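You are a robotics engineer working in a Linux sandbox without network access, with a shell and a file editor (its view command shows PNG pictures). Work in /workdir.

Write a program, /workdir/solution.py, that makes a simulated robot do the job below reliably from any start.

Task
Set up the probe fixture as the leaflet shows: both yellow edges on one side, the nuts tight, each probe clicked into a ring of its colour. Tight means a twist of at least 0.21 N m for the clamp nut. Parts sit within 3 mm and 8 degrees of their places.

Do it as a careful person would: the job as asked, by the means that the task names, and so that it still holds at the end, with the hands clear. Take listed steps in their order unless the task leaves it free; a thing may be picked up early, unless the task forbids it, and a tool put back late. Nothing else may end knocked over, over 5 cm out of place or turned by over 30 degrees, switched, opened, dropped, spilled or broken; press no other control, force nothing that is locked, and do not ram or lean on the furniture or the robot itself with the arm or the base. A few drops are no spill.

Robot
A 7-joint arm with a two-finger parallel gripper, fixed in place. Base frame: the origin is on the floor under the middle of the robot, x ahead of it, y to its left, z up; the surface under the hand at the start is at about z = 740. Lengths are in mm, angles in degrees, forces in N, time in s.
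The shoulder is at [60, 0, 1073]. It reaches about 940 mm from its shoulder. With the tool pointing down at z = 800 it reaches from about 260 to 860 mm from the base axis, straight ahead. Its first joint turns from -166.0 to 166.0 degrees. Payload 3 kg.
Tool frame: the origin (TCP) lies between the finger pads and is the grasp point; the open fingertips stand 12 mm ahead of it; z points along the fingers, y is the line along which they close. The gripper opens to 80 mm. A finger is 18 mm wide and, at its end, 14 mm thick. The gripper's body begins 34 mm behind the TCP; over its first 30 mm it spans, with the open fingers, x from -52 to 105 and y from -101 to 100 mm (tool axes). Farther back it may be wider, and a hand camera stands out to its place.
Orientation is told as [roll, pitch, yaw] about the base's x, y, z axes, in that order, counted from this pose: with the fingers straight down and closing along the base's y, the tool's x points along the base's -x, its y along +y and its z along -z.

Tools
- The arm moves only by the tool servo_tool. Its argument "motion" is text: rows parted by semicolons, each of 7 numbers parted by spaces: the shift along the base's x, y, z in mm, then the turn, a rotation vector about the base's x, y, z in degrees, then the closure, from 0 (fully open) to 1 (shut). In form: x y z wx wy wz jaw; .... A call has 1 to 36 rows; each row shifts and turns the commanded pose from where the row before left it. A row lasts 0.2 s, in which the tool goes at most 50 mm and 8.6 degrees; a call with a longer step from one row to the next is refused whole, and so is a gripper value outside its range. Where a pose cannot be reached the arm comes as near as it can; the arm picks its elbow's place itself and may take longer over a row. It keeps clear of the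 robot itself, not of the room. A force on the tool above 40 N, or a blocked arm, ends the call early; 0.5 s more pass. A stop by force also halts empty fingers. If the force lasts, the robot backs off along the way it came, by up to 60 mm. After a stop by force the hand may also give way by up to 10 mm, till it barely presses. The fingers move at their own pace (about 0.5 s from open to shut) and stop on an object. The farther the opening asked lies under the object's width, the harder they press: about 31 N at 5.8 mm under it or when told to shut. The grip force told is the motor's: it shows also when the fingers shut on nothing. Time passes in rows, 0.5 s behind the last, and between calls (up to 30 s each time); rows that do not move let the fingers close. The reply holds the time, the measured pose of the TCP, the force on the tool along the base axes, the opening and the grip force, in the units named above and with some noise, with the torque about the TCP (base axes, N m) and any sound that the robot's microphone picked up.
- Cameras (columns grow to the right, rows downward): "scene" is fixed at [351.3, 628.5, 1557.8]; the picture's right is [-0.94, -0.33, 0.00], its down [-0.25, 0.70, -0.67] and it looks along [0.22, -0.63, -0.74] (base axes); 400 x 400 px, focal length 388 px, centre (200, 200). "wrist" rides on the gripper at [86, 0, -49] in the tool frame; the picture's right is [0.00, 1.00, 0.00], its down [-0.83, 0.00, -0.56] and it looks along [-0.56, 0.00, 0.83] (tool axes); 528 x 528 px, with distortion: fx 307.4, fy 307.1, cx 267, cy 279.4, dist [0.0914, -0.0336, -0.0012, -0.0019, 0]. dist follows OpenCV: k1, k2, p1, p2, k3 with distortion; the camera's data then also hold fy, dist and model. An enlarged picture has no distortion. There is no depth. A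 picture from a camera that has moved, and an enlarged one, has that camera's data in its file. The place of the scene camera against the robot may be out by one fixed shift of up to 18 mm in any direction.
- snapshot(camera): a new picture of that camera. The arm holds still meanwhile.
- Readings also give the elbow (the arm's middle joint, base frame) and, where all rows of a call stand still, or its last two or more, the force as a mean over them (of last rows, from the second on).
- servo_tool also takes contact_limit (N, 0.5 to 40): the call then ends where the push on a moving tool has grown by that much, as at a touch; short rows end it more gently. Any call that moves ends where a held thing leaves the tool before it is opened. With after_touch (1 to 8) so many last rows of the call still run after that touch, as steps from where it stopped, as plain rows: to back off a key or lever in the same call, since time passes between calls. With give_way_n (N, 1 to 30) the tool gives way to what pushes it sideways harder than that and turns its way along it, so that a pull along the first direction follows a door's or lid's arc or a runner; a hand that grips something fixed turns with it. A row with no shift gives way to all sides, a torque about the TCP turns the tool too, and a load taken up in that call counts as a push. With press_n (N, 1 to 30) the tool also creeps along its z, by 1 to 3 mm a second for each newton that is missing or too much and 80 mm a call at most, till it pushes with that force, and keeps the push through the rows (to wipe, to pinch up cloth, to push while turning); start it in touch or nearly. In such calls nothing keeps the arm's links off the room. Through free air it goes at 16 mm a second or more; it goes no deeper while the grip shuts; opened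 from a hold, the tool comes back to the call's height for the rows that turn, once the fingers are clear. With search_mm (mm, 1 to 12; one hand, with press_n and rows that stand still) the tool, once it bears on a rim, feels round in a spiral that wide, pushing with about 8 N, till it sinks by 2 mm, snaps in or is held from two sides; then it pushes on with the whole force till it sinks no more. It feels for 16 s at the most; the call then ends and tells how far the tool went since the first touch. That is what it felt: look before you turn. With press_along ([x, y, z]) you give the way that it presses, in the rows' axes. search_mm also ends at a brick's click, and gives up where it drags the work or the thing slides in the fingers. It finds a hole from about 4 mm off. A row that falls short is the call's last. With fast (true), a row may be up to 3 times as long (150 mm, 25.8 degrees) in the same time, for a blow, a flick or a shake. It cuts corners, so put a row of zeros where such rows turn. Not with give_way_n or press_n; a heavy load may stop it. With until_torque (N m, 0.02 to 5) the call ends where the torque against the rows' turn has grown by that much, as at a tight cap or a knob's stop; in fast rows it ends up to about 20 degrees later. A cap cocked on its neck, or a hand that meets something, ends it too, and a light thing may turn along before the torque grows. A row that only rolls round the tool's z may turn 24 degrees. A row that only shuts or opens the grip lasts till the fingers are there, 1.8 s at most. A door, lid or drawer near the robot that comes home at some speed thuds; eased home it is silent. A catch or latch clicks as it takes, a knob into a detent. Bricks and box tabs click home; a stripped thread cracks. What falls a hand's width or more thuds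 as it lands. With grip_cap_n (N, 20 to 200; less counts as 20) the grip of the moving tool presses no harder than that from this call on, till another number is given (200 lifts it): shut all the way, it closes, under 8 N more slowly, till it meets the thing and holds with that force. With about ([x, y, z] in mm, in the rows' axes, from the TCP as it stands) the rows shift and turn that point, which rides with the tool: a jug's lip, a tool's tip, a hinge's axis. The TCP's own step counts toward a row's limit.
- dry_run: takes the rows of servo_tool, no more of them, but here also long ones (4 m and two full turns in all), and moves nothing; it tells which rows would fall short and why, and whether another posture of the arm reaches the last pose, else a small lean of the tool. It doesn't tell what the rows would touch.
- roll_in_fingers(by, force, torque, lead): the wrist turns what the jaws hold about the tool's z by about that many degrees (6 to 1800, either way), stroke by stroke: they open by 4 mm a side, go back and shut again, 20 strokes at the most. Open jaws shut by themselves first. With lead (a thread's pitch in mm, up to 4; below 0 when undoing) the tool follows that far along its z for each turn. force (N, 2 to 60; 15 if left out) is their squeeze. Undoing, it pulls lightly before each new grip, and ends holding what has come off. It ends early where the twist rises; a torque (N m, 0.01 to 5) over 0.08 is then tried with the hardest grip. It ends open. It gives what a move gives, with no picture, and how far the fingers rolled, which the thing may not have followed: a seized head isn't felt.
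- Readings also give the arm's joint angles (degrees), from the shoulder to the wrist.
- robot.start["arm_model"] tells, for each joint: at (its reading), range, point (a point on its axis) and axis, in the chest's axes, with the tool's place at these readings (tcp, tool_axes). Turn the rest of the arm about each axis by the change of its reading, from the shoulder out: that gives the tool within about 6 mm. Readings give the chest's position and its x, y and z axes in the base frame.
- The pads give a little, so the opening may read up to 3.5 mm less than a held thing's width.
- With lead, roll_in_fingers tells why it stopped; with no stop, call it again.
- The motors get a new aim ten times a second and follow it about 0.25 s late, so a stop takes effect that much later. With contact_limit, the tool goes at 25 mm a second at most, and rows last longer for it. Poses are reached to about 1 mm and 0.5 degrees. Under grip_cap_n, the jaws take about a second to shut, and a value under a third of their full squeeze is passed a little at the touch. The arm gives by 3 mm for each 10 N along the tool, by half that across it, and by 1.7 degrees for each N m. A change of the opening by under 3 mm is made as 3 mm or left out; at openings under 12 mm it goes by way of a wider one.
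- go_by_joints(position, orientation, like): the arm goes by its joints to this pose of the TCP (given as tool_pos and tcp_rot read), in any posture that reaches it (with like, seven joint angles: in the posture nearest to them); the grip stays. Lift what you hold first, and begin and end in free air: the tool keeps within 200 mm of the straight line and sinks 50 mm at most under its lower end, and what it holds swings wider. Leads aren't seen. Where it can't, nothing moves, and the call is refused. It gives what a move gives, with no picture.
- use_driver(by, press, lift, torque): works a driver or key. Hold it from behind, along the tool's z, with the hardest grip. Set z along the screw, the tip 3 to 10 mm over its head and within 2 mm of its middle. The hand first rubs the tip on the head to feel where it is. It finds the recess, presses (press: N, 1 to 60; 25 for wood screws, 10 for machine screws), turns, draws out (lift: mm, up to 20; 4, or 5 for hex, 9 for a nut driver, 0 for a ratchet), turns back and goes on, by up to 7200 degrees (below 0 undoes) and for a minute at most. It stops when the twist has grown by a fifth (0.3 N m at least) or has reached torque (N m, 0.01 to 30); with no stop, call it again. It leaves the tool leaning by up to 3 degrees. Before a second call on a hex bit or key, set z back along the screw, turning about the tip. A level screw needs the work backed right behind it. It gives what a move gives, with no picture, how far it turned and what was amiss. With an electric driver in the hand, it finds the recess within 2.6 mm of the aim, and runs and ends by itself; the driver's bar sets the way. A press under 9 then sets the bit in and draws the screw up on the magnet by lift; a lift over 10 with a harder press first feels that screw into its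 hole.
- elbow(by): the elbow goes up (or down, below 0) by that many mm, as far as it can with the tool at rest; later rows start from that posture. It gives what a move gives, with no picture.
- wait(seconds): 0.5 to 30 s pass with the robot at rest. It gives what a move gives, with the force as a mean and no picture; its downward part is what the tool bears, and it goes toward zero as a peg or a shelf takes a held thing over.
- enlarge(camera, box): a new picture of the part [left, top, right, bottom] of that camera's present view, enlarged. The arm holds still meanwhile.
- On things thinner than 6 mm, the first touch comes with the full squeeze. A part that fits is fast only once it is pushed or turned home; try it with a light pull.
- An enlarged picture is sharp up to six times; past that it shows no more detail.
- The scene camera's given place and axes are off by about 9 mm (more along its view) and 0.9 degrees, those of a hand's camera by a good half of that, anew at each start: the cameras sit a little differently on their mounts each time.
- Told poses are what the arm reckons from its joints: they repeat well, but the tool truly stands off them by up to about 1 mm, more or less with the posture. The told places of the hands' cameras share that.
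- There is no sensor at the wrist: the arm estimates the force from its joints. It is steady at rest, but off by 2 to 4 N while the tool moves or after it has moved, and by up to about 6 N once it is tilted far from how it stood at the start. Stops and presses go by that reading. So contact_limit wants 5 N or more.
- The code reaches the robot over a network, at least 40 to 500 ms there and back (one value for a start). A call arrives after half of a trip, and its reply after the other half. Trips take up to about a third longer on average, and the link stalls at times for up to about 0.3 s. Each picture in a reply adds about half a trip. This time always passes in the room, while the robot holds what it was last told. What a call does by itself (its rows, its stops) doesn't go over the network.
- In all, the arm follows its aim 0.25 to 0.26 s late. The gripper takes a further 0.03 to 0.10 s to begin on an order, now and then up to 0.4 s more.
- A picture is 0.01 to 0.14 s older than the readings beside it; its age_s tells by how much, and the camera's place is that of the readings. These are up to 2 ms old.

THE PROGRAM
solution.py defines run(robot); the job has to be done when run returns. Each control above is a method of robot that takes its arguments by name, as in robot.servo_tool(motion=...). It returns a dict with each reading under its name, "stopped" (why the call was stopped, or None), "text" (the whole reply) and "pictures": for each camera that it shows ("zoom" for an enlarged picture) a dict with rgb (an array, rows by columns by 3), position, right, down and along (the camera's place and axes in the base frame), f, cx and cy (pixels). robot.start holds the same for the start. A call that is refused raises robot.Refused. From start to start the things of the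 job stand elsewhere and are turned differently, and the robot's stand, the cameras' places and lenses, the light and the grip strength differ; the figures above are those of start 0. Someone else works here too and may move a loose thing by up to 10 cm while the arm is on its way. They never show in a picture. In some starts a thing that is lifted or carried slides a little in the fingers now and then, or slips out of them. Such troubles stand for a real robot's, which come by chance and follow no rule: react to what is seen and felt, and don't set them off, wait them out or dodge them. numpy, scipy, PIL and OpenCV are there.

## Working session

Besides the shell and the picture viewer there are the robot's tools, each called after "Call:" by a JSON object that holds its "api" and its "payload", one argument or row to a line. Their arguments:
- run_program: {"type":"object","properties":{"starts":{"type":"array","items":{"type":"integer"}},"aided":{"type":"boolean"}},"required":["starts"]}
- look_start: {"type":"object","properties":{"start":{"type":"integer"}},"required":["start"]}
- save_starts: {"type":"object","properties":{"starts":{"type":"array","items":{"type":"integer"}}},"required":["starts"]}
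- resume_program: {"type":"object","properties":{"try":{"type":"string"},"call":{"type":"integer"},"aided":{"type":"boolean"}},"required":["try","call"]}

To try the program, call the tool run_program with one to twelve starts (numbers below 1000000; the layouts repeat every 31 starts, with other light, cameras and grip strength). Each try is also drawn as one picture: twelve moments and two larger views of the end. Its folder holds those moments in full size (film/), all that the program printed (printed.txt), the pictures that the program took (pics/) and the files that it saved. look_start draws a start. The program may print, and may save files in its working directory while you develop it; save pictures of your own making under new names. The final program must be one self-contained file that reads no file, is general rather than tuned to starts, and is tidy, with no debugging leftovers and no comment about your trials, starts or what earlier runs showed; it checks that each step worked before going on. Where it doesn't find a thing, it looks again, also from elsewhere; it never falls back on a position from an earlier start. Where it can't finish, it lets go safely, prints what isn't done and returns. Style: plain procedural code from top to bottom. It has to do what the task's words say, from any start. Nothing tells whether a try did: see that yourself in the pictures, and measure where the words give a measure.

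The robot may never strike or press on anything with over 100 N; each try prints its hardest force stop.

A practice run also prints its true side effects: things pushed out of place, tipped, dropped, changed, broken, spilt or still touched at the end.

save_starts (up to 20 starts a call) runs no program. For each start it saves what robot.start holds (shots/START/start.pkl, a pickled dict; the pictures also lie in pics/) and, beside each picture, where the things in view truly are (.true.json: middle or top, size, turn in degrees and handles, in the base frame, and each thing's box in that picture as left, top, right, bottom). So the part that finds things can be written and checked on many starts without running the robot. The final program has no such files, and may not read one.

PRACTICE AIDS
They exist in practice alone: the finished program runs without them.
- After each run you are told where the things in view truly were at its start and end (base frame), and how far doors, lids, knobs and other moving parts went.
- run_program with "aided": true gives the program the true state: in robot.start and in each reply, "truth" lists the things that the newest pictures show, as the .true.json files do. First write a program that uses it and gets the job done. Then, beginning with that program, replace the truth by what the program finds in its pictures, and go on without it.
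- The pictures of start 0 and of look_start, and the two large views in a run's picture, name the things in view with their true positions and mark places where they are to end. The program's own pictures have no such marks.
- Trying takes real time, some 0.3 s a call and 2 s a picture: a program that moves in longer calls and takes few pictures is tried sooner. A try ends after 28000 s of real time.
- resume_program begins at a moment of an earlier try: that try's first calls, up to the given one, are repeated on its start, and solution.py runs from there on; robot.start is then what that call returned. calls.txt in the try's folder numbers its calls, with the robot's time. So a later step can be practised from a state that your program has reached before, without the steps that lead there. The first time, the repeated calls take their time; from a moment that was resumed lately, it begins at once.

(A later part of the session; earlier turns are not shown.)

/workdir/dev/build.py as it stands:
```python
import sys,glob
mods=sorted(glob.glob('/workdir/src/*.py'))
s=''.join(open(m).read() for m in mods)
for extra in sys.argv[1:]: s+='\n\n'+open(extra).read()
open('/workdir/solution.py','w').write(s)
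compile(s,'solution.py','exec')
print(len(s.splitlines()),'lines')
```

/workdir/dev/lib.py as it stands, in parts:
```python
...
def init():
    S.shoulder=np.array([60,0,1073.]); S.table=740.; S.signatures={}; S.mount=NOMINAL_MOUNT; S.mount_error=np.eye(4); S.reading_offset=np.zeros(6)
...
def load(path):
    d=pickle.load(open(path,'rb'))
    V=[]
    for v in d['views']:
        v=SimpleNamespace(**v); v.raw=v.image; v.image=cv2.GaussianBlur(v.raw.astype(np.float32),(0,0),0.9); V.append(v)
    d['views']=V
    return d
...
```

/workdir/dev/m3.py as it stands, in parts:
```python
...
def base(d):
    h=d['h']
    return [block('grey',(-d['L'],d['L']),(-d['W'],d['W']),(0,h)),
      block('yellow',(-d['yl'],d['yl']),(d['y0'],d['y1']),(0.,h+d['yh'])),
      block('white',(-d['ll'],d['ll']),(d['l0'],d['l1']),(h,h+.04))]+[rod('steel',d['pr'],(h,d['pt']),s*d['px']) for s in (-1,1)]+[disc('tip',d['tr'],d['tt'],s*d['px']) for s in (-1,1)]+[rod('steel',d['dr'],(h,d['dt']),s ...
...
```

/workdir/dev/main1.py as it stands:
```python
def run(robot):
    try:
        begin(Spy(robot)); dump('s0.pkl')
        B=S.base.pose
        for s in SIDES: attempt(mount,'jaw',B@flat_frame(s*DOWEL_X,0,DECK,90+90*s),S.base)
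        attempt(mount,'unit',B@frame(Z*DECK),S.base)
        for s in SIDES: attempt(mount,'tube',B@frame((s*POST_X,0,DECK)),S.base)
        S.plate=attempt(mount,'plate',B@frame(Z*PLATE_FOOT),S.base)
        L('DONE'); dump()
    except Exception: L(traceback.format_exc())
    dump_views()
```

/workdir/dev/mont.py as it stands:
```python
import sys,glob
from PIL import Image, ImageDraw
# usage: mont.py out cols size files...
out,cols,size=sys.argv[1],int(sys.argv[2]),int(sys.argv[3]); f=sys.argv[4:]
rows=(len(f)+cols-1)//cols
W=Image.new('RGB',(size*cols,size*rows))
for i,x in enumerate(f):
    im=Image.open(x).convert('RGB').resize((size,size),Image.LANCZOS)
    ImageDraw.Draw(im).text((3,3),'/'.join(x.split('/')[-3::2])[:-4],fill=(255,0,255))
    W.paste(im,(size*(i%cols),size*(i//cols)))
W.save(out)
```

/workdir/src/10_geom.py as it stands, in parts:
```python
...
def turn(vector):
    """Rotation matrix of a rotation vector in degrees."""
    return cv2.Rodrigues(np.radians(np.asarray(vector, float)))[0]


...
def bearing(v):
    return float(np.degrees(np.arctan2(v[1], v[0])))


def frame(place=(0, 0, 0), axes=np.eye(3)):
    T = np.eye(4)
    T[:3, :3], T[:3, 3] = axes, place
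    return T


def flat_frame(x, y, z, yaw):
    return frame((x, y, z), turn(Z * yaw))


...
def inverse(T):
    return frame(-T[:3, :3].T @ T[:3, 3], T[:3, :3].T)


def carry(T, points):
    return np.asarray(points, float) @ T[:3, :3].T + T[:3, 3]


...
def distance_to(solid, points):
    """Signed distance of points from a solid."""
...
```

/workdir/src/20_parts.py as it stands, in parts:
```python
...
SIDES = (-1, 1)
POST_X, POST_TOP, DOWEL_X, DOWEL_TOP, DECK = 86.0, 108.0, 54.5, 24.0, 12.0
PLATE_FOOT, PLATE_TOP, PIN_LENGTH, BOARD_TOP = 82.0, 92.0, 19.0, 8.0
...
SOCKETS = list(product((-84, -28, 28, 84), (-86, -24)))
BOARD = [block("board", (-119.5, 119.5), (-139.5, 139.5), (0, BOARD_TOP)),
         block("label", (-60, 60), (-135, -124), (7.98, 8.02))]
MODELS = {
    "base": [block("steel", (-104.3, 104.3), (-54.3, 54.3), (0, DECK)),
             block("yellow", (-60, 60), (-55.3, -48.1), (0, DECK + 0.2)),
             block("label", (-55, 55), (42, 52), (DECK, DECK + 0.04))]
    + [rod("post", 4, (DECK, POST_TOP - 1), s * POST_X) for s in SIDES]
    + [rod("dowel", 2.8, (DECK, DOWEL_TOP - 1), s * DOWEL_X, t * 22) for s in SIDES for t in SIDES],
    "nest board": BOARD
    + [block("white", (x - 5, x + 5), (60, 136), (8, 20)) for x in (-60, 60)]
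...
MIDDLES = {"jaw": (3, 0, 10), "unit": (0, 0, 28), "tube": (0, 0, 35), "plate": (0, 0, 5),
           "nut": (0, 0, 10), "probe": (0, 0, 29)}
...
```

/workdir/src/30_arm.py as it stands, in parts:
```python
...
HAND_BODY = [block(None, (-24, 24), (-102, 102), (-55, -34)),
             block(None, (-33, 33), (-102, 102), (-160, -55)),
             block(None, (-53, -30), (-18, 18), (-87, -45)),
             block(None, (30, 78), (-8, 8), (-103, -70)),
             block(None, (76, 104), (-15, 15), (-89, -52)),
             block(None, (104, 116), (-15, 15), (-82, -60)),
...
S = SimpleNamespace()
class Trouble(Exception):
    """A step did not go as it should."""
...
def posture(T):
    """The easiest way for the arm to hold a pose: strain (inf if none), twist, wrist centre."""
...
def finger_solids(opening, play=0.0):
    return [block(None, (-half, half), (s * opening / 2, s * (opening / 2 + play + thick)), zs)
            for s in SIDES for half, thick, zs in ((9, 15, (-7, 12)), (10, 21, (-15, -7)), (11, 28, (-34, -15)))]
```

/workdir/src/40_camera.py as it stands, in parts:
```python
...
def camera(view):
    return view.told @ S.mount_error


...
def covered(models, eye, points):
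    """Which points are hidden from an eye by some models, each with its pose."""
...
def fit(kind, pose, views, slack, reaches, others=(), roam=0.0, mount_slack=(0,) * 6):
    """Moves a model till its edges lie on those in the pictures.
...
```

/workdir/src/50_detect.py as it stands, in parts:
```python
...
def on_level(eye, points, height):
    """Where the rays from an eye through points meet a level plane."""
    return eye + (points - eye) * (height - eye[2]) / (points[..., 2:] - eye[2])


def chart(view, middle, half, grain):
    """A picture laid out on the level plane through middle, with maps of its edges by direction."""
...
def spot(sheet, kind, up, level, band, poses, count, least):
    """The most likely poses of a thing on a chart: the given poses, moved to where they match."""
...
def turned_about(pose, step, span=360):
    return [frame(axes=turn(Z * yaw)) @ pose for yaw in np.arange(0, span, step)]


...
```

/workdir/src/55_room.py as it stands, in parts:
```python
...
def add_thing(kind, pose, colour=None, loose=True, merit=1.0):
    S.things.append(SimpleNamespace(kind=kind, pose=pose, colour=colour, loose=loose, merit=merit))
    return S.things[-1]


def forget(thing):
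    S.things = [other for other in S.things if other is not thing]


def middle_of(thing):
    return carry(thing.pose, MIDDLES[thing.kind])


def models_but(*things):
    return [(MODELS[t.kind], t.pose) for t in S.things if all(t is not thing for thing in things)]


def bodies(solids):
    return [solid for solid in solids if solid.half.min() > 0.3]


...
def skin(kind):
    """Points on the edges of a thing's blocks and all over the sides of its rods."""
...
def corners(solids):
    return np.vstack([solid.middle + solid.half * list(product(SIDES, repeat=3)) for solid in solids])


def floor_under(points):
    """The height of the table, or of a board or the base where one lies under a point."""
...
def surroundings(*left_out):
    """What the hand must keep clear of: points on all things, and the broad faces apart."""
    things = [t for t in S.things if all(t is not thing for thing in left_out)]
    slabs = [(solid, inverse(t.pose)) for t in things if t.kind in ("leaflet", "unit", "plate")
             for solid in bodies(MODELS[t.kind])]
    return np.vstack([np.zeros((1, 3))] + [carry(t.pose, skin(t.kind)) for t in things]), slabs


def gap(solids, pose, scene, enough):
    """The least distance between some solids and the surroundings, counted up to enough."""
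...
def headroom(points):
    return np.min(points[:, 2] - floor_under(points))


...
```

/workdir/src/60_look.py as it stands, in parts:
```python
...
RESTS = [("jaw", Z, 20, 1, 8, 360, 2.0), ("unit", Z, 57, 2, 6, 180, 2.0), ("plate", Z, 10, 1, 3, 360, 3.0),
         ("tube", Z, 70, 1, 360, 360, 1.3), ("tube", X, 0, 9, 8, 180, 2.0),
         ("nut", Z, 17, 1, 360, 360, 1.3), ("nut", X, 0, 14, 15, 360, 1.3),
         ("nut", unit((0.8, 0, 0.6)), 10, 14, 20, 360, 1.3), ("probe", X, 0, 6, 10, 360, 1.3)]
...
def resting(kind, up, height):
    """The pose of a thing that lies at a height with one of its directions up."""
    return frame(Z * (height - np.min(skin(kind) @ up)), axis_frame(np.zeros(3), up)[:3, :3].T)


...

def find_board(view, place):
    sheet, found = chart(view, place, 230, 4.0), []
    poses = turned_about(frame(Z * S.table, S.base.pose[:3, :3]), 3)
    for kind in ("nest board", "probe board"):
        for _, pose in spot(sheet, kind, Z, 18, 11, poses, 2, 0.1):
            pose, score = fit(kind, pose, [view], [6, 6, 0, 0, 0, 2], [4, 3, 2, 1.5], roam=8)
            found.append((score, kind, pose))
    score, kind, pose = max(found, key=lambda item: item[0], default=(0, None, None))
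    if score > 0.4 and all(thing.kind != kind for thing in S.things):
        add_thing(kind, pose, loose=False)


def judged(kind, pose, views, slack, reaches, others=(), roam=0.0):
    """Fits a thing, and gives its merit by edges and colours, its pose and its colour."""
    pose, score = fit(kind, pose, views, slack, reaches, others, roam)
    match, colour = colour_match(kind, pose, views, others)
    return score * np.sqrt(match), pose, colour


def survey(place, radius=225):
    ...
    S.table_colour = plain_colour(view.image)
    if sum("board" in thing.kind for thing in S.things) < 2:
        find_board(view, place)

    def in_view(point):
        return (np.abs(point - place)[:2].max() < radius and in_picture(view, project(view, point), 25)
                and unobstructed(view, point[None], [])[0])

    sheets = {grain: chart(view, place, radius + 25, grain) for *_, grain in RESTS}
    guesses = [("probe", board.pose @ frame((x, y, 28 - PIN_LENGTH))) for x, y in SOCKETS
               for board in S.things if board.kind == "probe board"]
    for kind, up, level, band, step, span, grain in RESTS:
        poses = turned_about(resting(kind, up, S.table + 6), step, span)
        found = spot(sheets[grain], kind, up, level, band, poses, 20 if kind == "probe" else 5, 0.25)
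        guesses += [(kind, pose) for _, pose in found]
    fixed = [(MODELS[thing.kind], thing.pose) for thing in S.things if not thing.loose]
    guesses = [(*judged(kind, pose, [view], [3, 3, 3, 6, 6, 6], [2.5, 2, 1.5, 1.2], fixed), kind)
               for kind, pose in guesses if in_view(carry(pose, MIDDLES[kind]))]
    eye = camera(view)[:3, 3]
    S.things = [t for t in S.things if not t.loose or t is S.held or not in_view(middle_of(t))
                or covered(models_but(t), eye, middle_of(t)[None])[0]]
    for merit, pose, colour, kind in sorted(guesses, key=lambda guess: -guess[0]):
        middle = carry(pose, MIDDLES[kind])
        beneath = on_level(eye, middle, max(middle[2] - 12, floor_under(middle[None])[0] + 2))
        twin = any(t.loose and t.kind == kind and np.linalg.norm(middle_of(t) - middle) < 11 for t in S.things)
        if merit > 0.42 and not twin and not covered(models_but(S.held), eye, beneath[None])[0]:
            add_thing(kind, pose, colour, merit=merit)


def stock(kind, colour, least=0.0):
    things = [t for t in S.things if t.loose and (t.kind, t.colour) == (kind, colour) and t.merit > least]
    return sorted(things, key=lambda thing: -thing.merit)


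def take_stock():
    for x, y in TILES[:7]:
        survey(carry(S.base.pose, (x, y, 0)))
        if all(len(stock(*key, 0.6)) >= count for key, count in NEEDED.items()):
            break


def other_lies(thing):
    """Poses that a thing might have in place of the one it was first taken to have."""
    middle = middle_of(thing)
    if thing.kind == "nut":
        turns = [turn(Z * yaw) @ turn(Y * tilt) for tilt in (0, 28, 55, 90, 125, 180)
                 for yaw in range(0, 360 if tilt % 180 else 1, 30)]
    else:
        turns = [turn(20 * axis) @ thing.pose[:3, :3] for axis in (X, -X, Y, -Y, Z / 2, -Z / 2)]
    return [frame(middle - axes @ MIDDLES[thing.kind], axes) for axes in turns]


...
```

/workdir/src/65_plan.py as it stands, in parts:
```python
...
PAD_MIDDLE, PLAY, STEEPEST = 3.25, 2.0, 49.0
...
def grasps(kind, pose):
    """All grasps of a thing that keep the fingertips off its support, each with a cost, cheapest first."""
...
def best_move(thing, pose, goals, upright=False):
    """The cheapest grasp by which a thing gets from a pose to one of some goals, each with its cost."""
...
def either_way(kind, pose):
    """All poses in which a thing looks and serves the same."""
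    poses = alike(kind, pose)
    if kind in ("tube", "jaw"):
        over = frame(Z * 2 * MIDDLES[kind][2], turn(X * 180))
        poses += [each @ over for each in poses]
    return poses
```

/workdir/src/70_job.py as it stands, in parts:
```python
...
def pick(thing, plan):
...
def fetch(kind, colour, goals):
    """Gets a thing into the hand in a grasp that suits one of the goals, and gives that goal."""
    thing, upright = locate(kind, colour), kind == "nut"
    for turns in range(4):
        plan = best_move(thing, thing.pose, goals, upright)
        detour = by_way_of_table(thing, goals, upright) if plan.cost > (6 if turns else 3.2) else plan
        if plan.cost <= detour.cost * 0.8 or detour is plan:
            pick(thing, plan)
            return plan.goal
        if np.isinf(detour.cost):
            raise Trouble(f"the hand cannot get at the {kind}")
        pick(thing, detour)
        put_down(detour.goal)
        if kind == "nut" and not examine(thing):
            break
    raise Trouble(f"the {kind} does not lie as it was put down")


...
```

```bash
cd /workdir && cat runs/011_start6/log.txt | cut -c1-330
```

```text
[15] calibrate True [621.9 -74.9 742.3] -89.99 [ 1.8 -3.9  0.5]
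[18] survey [315.  40.   0.] base:1.00 leaflet:1.00 probe board:1.00 nut:0.82 red:0.78 blue:0.76 brown:0.73 grey:0.73 black:0.71 grey:0.70 brown:0.69 black:0.61 tube:0.44 tube:0.43
[21] survey [-315.   40.    0.] base:1.00 leaflet:1.00 probe board:1.00 nut:0.82 red:0.78 blue:0.76 brown:0.73 grey:0.73 black:0.71 grey:0.70 brown:0.69 black:0.61 tube:0.44 tube:0.43 jaw:0.86 unit:0.68 tube:0.67 plate:0.64 tube:0.64 jaw:0.55 tube:0.54
[24] survey [ 120. -130.    0.] base:1.00 leaflet:1.00 probe board:1.00 nut:0.82 red:0.78 blue:0.76 brown:0.73 grey:0.73 black:0.71 grey:0.70 tube:0.43 jaw:0.86 unit:0.68 tube:0.67 plate:0.64 tube:0.64 jaw:0.55 tube:0.54 brown:0.76 black:0.68 tube:0.50 tube:0.44
[27] survey [-120. -130.    0.] base:1.00 leaflet:1.00 probe board:1.00 nut:0.82 red:0.78 blue:0.76 brown:0.73 grey:0.73 black:0.71 grey:0.70 tube:0.43 jaw:0.86 tube:0.67 plate:0.64 tube:0.64 brown:0.76 black:0.68 tube:0.50 tube:0.44 unit:0.55 tube:0.50 jaw:0.43
[30] survey [ 430. -140.    0.] base:1.00 leaflet:1.00 probe board:1.00 nut:0.82 brown:0.73 jaw:0.86 tube:0.67 plate:0.64 tube:0.64 black:0.68 tube:0.44 unit:0.55 tube:0.50 jaw:0.43 grey:0.68 brown:0.59 black:0.55 tube:0.51
[33] survey [-430. -140.    0.] base:1.00 leaflet:1.00 probe board:1.00 nut:0.82 brown:0.73 tube:0.67 plate:0.64 black:0.68 tube:0.44 unit:0.55 grey:0.68 brown:0.59 black:0.55 tube:0.51 jaw:0.87 jaw:0.84 tube:0.67 tube:0.64 jaw:0.50
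[36] survey [ 0. 90.  0.] base:1.00 leaflet:1.00 probe board:1.00 nut:0.82 brown:0.73 tube:0.67 plate:0.64 black:0.68 tube:0.44 unit:0.55 grey:0.68 brown:0.59 black:0.55 tube:0.51 jaw:0.87 jaw:0.84 tube:0.67 tube:0.64 jaw:0.50 nut:0.81 tube:0.61 tube:0.50
[42] examine jaw None True 0.86 [-359.2  -48.7    5.2] z[ 0. -0.  1.] yaw-150.4
[42] pick jaw cost 5.39 w 20 spare 9 hand [-359.2  -48.7   19.4] z[-0.  0. -1.] yaw-60.4 ->  [  40.  -138.    14.2] z[ 0.  0. -1.] yaw180.0
[45]  fit pick jaw 0.0 d [-0.42 -0.43 -0.  ] w [ 0.  -0.   0.5]
[45] TROUBLE in pick the jaw is no longer where it was hand [-359.2  -48.7   59.7] z[-0.  0. -1.] yaw-60.5 [47.3, 32.9, -17.5, 118.2, 18.6, 31.3, -13.0]
[52] examine jaw None False 0.86 [-359.2  -48.7    5.2] z[ 0. -0.  1.] yaw-150.4
[55] survey [-362.  -50.   15.] base:1.00 leaflet:1.00 probe board:1.00 nut:0.82 brown:0.73 plate:0.64 black:0.68 tube:0.44 unit:0.55 grey:0.68 brown:0.59 black:0.55 tube:0.51 nut:0.81 tube:0.61 tube:0.50 jaw:0.89 tube:0.83 tube:0.76 jaw:0.70 tube:0.61 tube:0.53
[61] examine jaw None True 0.81 [-295.1   -7.8    5. ] z[ 0. -0.  1.] yaw-156.6
[61] Traceback (most recent call last):
  File "solution.py", line 1508, in run
    for s in SIDES: attempt(mount,'jaw',B@flat_frame(s*DOWEL_X,0,DECK,90+90*s),S.base)
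                    ~~~~~~~^^^^^^^^^^^^^^^^^^^^^^^^^^^^^^^^^^^^^^^^^^^^^^^^^^^^^^^^^^^
  File "solution.py", line 1402, in attempt
    return step(*arguments)
  File "solution.py", line 1452, in g
    try: r=f(*a,**k)
           ~^^^^^^^^
  File "solution.py", line 1378, in mount
    goal = fetch(kind, None, [(0, pose) for pose in either_way(kind, seat)])
  File "solution.py", line 1452, in g
    try: r=f(*a,**k)
           ~^^^^^^^^
  File "solution.py", line 1331, in fetch
    pick(thing, plan)
    ~~~~^^^^^^^^^^^^^
  File "solution.py", line 1452, in g
    try: r=f(*a,**k)
           ~^^^^^^^^
  File "solution.py", line 1491, in pick
    L('pick',thing.kind,'cost',round(plan.cost,2),'w',plan.width,'spare',round(plan.spare,1),'hand',loc(plan.hand),'-> ',loc(plan.goal@inverse(plan.source)@plan.hand))
                                                                         ~~~~~^^^^^^^^^^^^^^
TypeError: type NoneType doesn't define __round__ method
```

```bash
cd /workdir && ls runs/011_start6/*.jpg; python dev/mont.py m.png 2 760 runs/011_start6/o018_survey.jpg runs/011_start6/o021_survey.jpg runs/011_start6/o030_survey.jpg runs/011_start6/o036_survey.jpg
```

```text
runs/011_start6/o018_survey.jpg
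runs/011_start6/o021_survey.jpg
runs/011_start6/o024_survey.jpg
runs/011_start6/o027_survey.jpg
runs/011_start6/o030_survey.jpg
runs/011_start6/o033_survey.jpg
runs/011_start6/o036_survey.jpg
runs/011_start6/o039_examine.jpg
runs/011_start6/o042_examine.jpg
runs/011_start6/o045_pick.jpg
runs/011_start6/o049_examine.jpg
runs/011_start6/o052_examine.jpg
runs/011_start6/o055_survey.jpg
runs/011_start6/o058_examine.jpg
runs/011_start6/o061_examine.jpg
```

View /workdir/m.png

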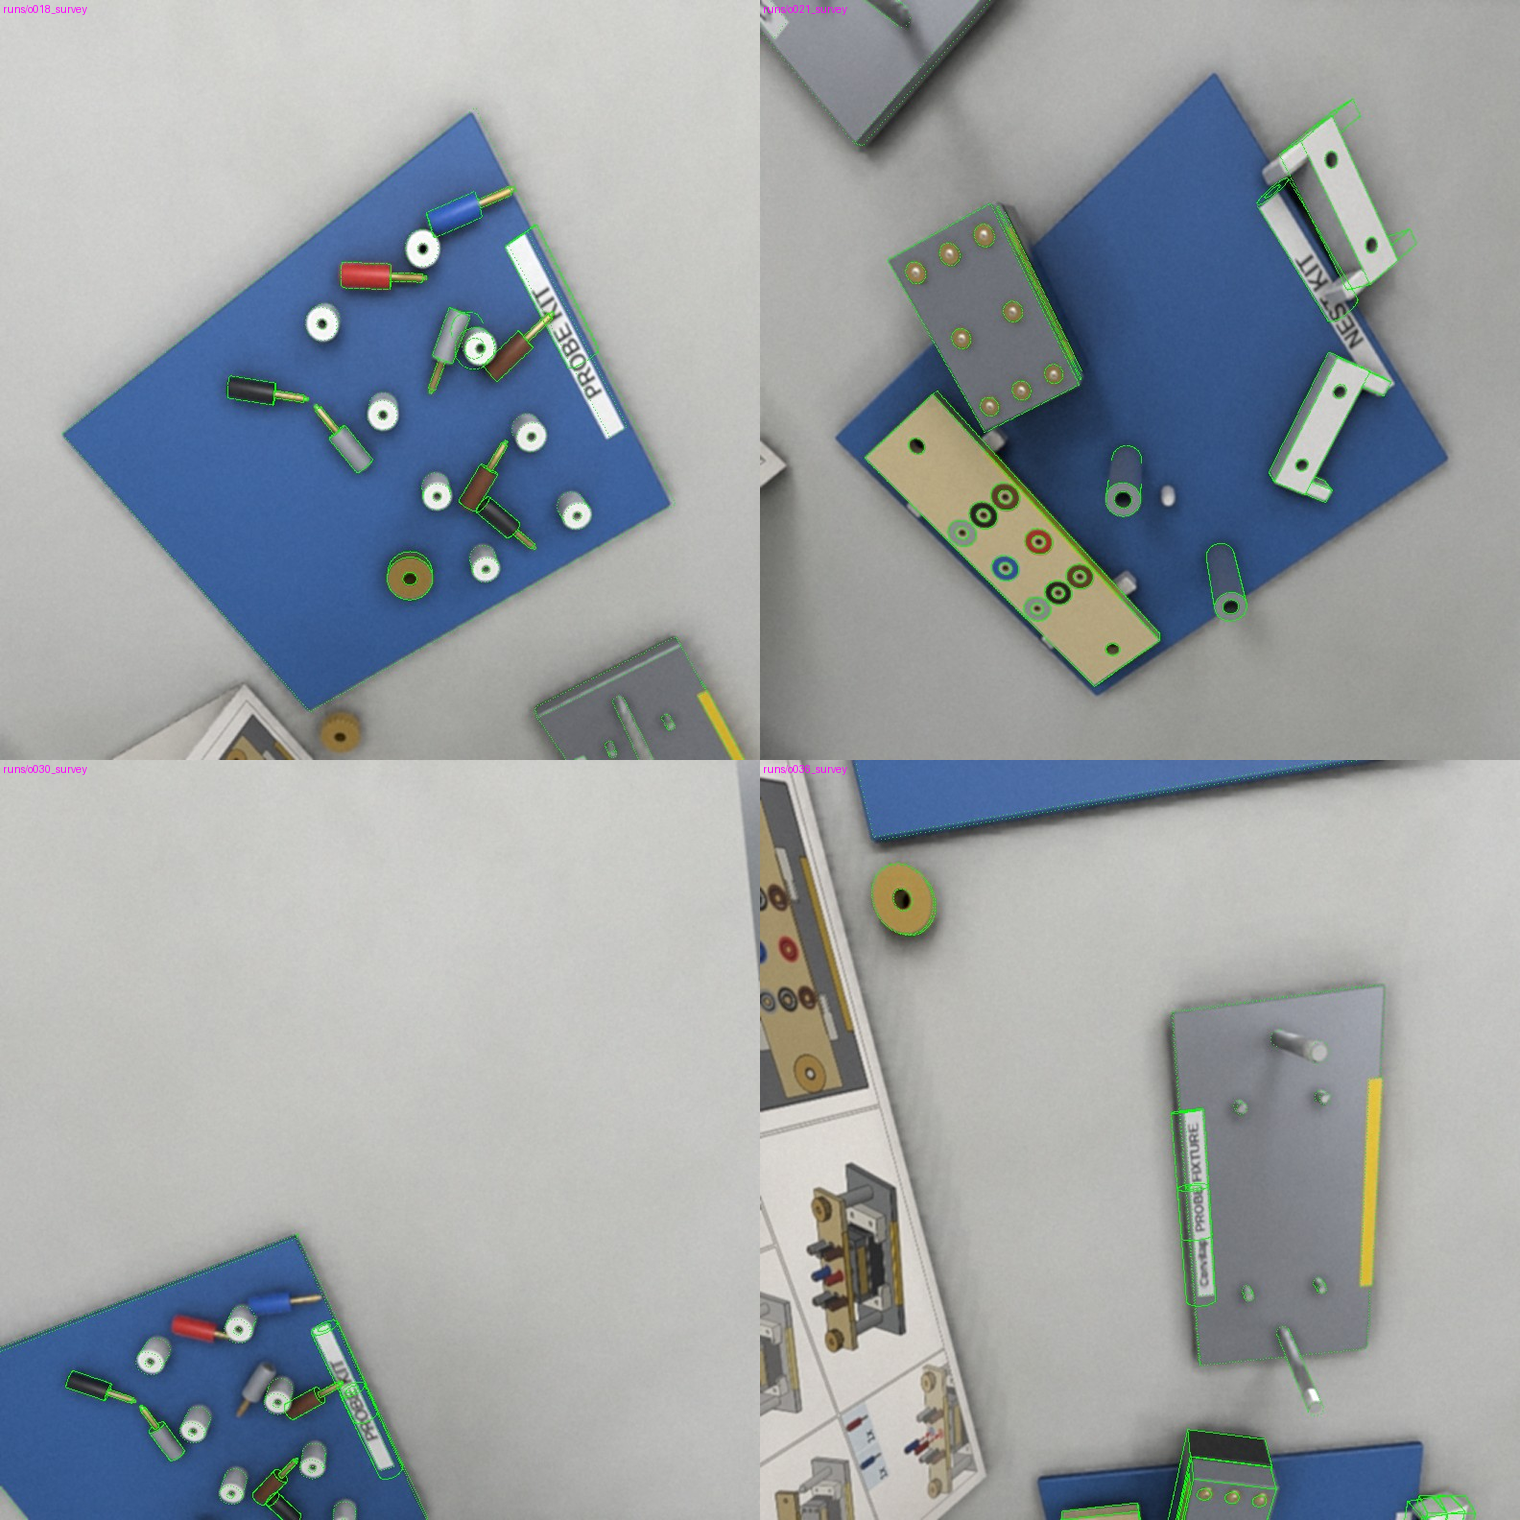

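```bash
cd /workdir && python - <<'EOF'
s=open('/workdir/src/60_look.py').read()
a=s.index('def find_board'); b=s.index('def judged')
s=s[:a]+'''def find_board(view, place):
    poses = turned_about(frame(Z * S.table, turn(Z * -30) @ S.base.pose[:3, :3]), 3, 61)
    found = [(*fit(kind, pose, [view], [6, 6, 0, 0, 0, 2], [4, 3, 2, 1.5], roam=8), kind)
             for _, pose in spot(chart(view, place, 230, 4.0), "board", Z, BOARD_TOP, 1, poses, 2, 0.15)
             for kind in ("nest board", "probe board")]
    pose, score, kind = max(found, key=lambda item: item[1], default=(None, 0, None))
    if score > 0.4 and all(thing.kind != kind for thing in S.things):
        add_thing(kind, pose, loose=False)


'''+s[b:]
a=s.index('    sheets = {grain'); b=s.index('def stock')
s=s[:a]+'''    sheets = {grain: chart(view, place, radius + 25, grain) for *_, grain in RESTS}
    guesses = [("probe", board.pose @ frame((x, y, 28 - PIN_LENGTH))) for x, y in SOCKETS
               for board in S.things if board.kind == "probe board"]
    for kind, up, level, band, step, span, grain in RESTS:
        poses = turned_about(resting(kind, up, S.table + 6), step, span)
        for _, pose in spot(sheets[grain], kind, up, level, band, poses, 20 if kind == "probe" else 5, 0.25):
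            guesses += [(kind, pose)] + [(kind, pose @ flat_frame(0, 0, 0, 180))] * (kind == "jaw")
    fixed = [(MODELS[thing.kind], thing.pose) for thing in S.things if not thing.loose]
    found = [(*judged(kind, pose, [view], [3, 3, 3, 6, 6, 6], [2.5, 2, 1.5, 1.2], fixed), kind)
             for kind, pose in guesses if in_view(carry(pose, MIDDLES[kind]))]
    eye = camera(view)[:3, 3]
    for thing in [t for t in S.things if t.loose and t is not S.held and in_view(middle_of(t))]:
        others = models_but(thing)
        merit = judged(thing.kind, thing.pose, [view], [1, 1, 1, 2, 2, 2], [2, 1.2], others)[0]
        if merit > 0.4 or covered(others, eye, middle_of(thing)[None])[0]:
            found.append((thing.merit, thing.pose, thing.colour, thing.kind))
        forget(thing)
    for merit, pose, colour, kind in sorted(found, key=lambda guess: -guess[0]):
        if merit > 0.42 and not explained(kind, pose, merit, eye):
            add_thing(kind, pose, colour, merit=merit)


def explained(kind, pose, merit, eye):
    """Whether what was taken for a thing is rather a part of one that is known."""
    middle = carry(pose, MIDDLES[kind])
    beneath = on_level(eye, middle, max(middle[2] - 12, floor_under(middle[None])[0] + 2))
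    points = carry(pose, skin(kind))
    for thing in S.things:
        back = inverse(thing.pose)
        if thing.loose and thing.kind == kind and np.linalg.norm(middle_of(thing) - middle) < 11:
            return True
        if thing.kind in MIDDLES and any(np.mean(distance_to(solid, carry(back, points)) < -2) > 0.1
                                         for solid in bodies(MODELS[thing.kind])):
            return True
        for label in [solid for solid in MODELS[thing.kind] if solid.colour == "label"]:
            under = carry(back, on_level(eye, middle, carry(thing.pose, label.middle)[2]))
            if kind == "tube" and merit < 0.72 and distance_to(label, under) < 9:
                return True
    return merit < 0.7 and covered(models_but(S.held), eye, beneath[None])[0]


'''+s[b:]
s=s.replace("for axis in (X, -X, Y, -Y, Z / 2, -Z / 2)]","for axis in (X, -X, Y, -Y, Z / 2, -Z / 2, 9 * Z)]")
open('/workdir/src/60_look.py','w').write(s)
s=open('/workdir/src/20_parts.py').read()
s=s.replace('''    "nest board": BOARD''','''    "board": BOARD,
    "nest board": BOARD''')
open('/workdir/src/20_parts.py','w').write(s)
s=open('/workdir/src/70_job.py').read()
s=s.replace('''        if plan.cost <= detour.cost * 0.8 or detour is plan:
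            pick(thing, plan)
            return plan.goal
        if np.isinf(detour.cost):
            raise Trouble(f"the hand cannot get at the {kind}")
''','''        if np.isinf(min(plan.cost, detour.cost)):
            raise Trouble(f"the hand cannot get at the {kind}")
        if plan.cost <= detour.cost:
            pick(thing, plan)
            return plan.goal
''')
open('/workdir/src/70_job.py','w').write(s)
EOF
cat >> dev/lib.py <<'EOF'
def restore(path):
    init(); vars(S).update(pickle.load(open(path,'rb')))
def loc(T): Q=inverse(S.base.pose)@T; return f'{Q[:3,3].round(1)} z{Q[:3,2].round(2)} yaw{bearing(Q[:3,0]):.0f}'
def show(p): return (round(p.cost,2),p.hand is not None and (p.width,round(p.spare,1),loc(p.hand),loc(p.goal@inverse(p.source)@p.hand)))
def why(pose,width,scene):
    so=finger_solids(width,PLAY)
    return np.array([*posture(pose)[:2],gap(so,pose,scene,9),headroom(carry(pose,corners(so))),gap(HAND_BODY,pose,scene,14),headroom(carry(pose,corners(HAND_BODY[:-1])))]).round(1)
EOF
cat > dev/t8.py <<'EOF'
exec(open('/workdir/dev/lib.py').read())
restore('runs/011_start6/s0.pkl'); B=S.base.pose
S.things=[t for t in S.things if t.merit>.62]
th=stock('jaw',None)[0]
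for s in SIDES:
    seat=B@flat_frame(s*DOWEL_X,0,DECK,90+90*s)
    print(show(best_move(th,th.pose,[(0,p) for p in either_way('jaw',seat)])))
seat=B@flat_frame(-DOWEL_X,0,DECK,0); sc=surroundings(th)
for c,at,src,w in grasps('jaw',th.pose)[:400:12]:
    g=seat@inverse(src)@at
    print(round(c,2),w,loc(g),why(at,w,sc),why(g,w,sc))
EOF
python dev/t8.py
```

```text
(np.float64(5.62), (20, np.float64(9.0), '[-354.2  -57.7   25.4] z[-0.29  0.54 -0.79] yaw121', '[-54.5  10.   29.6] z[-0.   -0.61 -0.79] yaw-90'))
(np.float64(6.54), (20, np.float64(9.0), '[-354.2  -57.7   25.4] z[-0.29  0.54 -0.79] yaw121', '[ 54.5 -10.   29.6] z[ 0.    0.61 -0.79] yaw90'))
0.34 20 [-54.5   0.   26.2] z[-0. -0. -1.] yaw90 [ 0.  -1.   9.   9.5 14.  53.6] [  0.1 176.   -8.7   2.2 -25.7  48.2]
0.47 20 [-54.5  -8.   26.2] z[-0. -0. -1.] yaw90 [ 0.  -1.   9.   9.5 13.2 53.7] [  0.1 176.   -6.7   2.2 -25.7  48.2]
0.53 20 [-54.5   7.6  26.2] z[ 0.    0.13 -0.99] yaw90 [ 0.  -1.   7.3  8.5 14.  50.5] [  0.1 173.   -8.3   1.2 -26.6  44.8]
0.55 20 [-54.5   7.6  30.2] z[ 0.    0.13 -0.99] yaw90 [ 0.  -1.   7.9 12.5 14.  54.5] [  0.1 173.   -8.4   5.2 -22.6  48.8]
0.61 20 [-54.5  -1.2  26. ] z[ 0.    0.38 -0.92] yaw-90 [  0.1 176.    9.    6.8  -7.6  30.7] [  0.3 -76.   -5.   -0.5  -8.9  34.2]
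0.65 73.6 [-51.1   0.   26.2] z[-0.13 -0.   -0.99] yaw-180 [ 0.  74.  -8.3  8.4 -6.8 51.2] [  0.  -73.    1.    1.2  -6.   51.9]
0.66 20 [-54.5  -7.2  30.1] z[-0.   -0.26 -0.97] yaw-90 [  0.  158.    9.   11.5  14.   50.2] [  0.    2.   -8.    4.2 -22.1  44.8]
0.69 20 [-54.5 -15.4  26.2] z[ 0.    0.13 -0.99] yaw90 [ 0.  -1.   9.   8.6 -1.2 50.7] [  0.1 173.    2.9   1.2 -11.9  44.8]
0.72 73.6 [-51.1   0.   30.2] z[-0.13 -0.   -0.99] yaw-180 [ 0.  74.  -6.  12.4 -6.8 55.2] [  0.  -73.    5.    5.2  -2.   55.9]
0.74 20 [-54.5 -14.6  30.2] z[-0.   -0.13 -0.99] yaw90 [ 0.  -4.   9.  12.5 14.  54.3] [  0.1 176.   -3.6   5.2 -23.5  48.8]
0.77 20 [-54.5   6.8  30. ] z[ 0.    0.38 -0.92] yaw-90 [  0.1 176.    7.1  10.8  -8.3  34.6] [  0.3 -70.   -8.9   3.5 -14.7  38.2]
0.79 20 [-54.5 -14.2  26.1] z[-0.   -0.26 -0.97] yaw-90 [  0.  164.    9.    7.6  14.   46.2] [  0.    2.   -6.7   0.2 -27.7  40.8]
0.81 20 [-54.5   1.6  25.8] z[-0.   -0.5  -0.87] yaw-90 [ 0.8 71.   9.   6.2 12.6 33.3] [ 0.   2.  -3.  -1.1 -3.1 31.3]
0.83 20 [-54.5  15.8  30.1] z[-0.   -0.26 -0.97] yaw-90 [  0.1 143.    3.6  11.4  14.   50. ] [ 0.   2.   2.8  4.2 -4.4 44.8]
0.88 73.6 [-38.5   0.   26.2] z[-0. -0. -1.] yaw0 [  0.1 -85.   -7.5   9.2  -1.1  54.5] [ 0.  95.   2.   2.2 -9.2 59.2]
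0.92 73.6 [-38.9   0.   26.2] z[ 0.13 -0.   -0.99] yaw0 [  0.  -79.   -7.5   8.5  -6.   52.2] [  0.   77.    1.    1.2 -11.3  51.9]
0.94 20 [-54.5  16.2  26. ] z[-0.   -0.38 -0.92] yaw90 [  0.3 -79.    2.6   6.6  14.   28.8] [  0.2 176.    2.4  -0.5   3.5  34.2]
0.95 20 [-54.5 -13.8  30. ] z[-0.   -0.38 -0.92] yaw90 [  0.2 -64.    9.   10.9  10.8  33. ] [  0.1 176.   -8.8   3.5 -19.7  38.2]
0.97 20 [-54.5  -6.4  29.8] z[-0.   -0.5  -0.87] yaw-90 [ 0.7 74.   9.  10.3 14.  37.3] [  0.    2.   -8.8   2.9 -10.   35.3]
1.01 73.6 [-39.3   0.   26.1] z[ 0.26  0.   -0.97] yaw0 [  0.  -64.   -7.5   7.5  -9.7  48.3] [  0.   62.    0.4   0.2 -12.4  43.9]
1.05 20 [-54.5  -2.   29.6] z[ 0.    0.61 -0.79] yaw90 [  0.   -1.    9.    9.9 -15.9  29.1] [  1.4 -70.   -2.8   2.6   0.1  29.9]
1.09 73.6 [-53.1   0.   29.8] z[ 0.5   0.   -0.87] yaw0 [  0.  -46.   -6.   10.4 -10.4  39.6] [  0.   44.    2.8   2.9 -26.7  41.8]
1.12 20 [-54.5  16.6  25.8] z[-0.   -0.5  -0.87] yaw-90 [ 0.9 65.   2.4  6.1 11.3 33.1] [ 0.   2.   1.5 -1.1  9.1 31.3]
1.16 73.6 [-49.9   0.   29.8] z[-0.5  -0.   -0.87] yaw-180 [ 0.  44.  -6.  10.3  8.  36.4] [  0.  -43.    3.1   2.9   5.8  30.3]
1.18 73.6 [-46.1   0.   29.8] z[ 0.5   0.   -0.87] yaw0 [  0.  -46.   -6.3  10.3 -10.5  39.4] [  0.   44.    3.1   2.9 -32.1  41.8]
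1.23 73.6 [-42.9   0.   25.8] z[-0.5  -0.   -0.87] yaw-180 [ 0.  44.  -7.5  6.1 14.  32.2] [  0.  -43.   -0.1  -1.1   1.9  26.3]
1.3 20 [-54.5   2.3  25.3] z[-0.   -0.71 -0.71] yaw-90 [   inf -106.     9.     5.8   -3.5   14.6] [ 0.   2.  -1.4 -1.6  5.8 19.6]
1.33 20 [-54.5 -17.   29.6] z[ 0.    0.61 -0.79] yaw90 [  0.   -1.    9.   10.  -14.1  29.2] [  1.5 -76.    2.1   2.6  14.   33. ]
1.36 20 [-54.5  17.   29.6] z[-0.   -0.61 -0.79] yaw-90 [ 1.5 77.   4.1  9.8  5.9 27.9] [ 0.   2.   2.1  2.6 14.  33. ]
1.41 73.6 [-46.5   0.   29.6] z[ 0.61  0.   -0.79] yaw0 [  0.  -40.   -6.5   9.9 -10.2  30.2] [  0.1  41.    2.4   2.6 -25.   33. ]
1.46 20 [-54.5  10.3  29.3] z[-0.   -0.71 -0.71] yaw-90 [   inf -106.     7.4    9.7   -2.    18.5] [ 0.   2.   0.8  2.4 13.7 23.6]
1.55 73.6 [-53.8   0.   29.3] z[ 0.71  0.   -0.71] yaw0 [  0.  -37.   -6.    9.9  -9.4  21. ] [  0.   35.    2.4   2.4 -14.1  23.6]
1.6 20 [-54.5  12.7  29.3] z[ 0.    0.71 -0.71] yaw90 [  0.   -1.    3.8   9.6 -15.5  19.6] [   inf -106.    -9.4    2.4   -5.8   23.6]
1.63 20 [-54.5 -12.7  29.3] z[-0.   -0.71 -0.71] yaw-90 [   inf -106.     9.     9.9   -0.4   18.7] [ 0.   2.  -9.4  2.4 -5.8 23.6]
```

```bash
cd /workdir && python dev/build.py dev/log.py dev/main1.py
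```

```text
1533 lines
```

Call:
{"api": "run_program", "payload": {
  "starts": [6]
}}

```text
start 6: the program ran to its end; ended at 302 s after 215 calls; force stops 0; side effects: none; picture: runs/012_start6/film.png
truly, at the start (base frame, mm): nest jaw middle [568.0, 290.0, 758.0], turned -60.0 degrees; spacer tube middle [665.0, 320.0, 783.0], turned 90.0 degrees; nest jaw middle [511.0, 200.0, 756.0], turned 176.0 degrees; spacer tube middle [672.0, 234.0, 783.0], turned 126.0 degrees; master unit middle [670.0, 130.0, 777.0], turned -104.0 degrees; probe plate middle [755.0, 235.0, 765.0], turned -90.0 degrees; clamp nut middle [800.0, -243.0, 748.0], turned 92.0 degrees; clamp nut middle [689.0, -325.0, 756.0], turned 64.0 degrees; brown probe middle [565.0, -406.0, 754.0], turned 102.0 degrees; black probe middle [621.0, -316.0, 754.0], turned 17.0 degrees; grey probe middle [602.0, -425.0, 754.0], turned 127.0 degrees; brown probe middle [617.0, -353.0, 754.0], turned 119.0 degrees; black probe middle [695.0, -461.0, 754.0], turned 48.0 degrees; grey probe middle [676.0, -419.0, 754.0], turned 5.0 degrees; red probe middle [609.0, -475.0, 754.0], turned 55.0 degrees; blue probe middle [555.0, -477.0, 754.0], turned 78.0 degrees
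truly, at the end (base frame, mm): nest jaw middle [620.0, -27.0, 764.0], turned 90.0 degrees; spacer tube middle [665.0, 320.0, 783.0], turned 90.0 degrees; nest jaw middle [620.0, -123.0, 764.0], turned -90.0 degrees; spacer tube middle [672.0, 234.0, 783.0], turned 126.0 degrees; master unit middle [621.0, -74.0, 783.0], turned -90.0 degrees; probe plate middle [755.0, 235.0, 765.0], turned -90.0 degrees; clamp nut middle [800.0, -243.0, 748.0], turned 92.0 degrees; clamp nut middle [689.0, -325.0, 756.0], turned 64.0 degrees; brown probe middle [565.0, -406.0, 754.0], turned 102.0 degrees; black probe middle [621.0, -316.0, 754.0], turned 17.0 degrees; grey probe middle [602.0, -425.0, 754.0], turned 127.0 degrees; brown probe middle [617.0, -353.0, 754.0], turned 119.0 degrees; black probe middle [695.0, -461.0, 754.0], turned 48.0 degrees; grey probe middle [676.0, -419.0, 754.0], turned 5.0 degrees; red probe middle [609.0, -475.0, 754.0], turned 55.0 degrees; blue probe middle [555.0, -477.0, 754.0], turned 78.0 degrees
```

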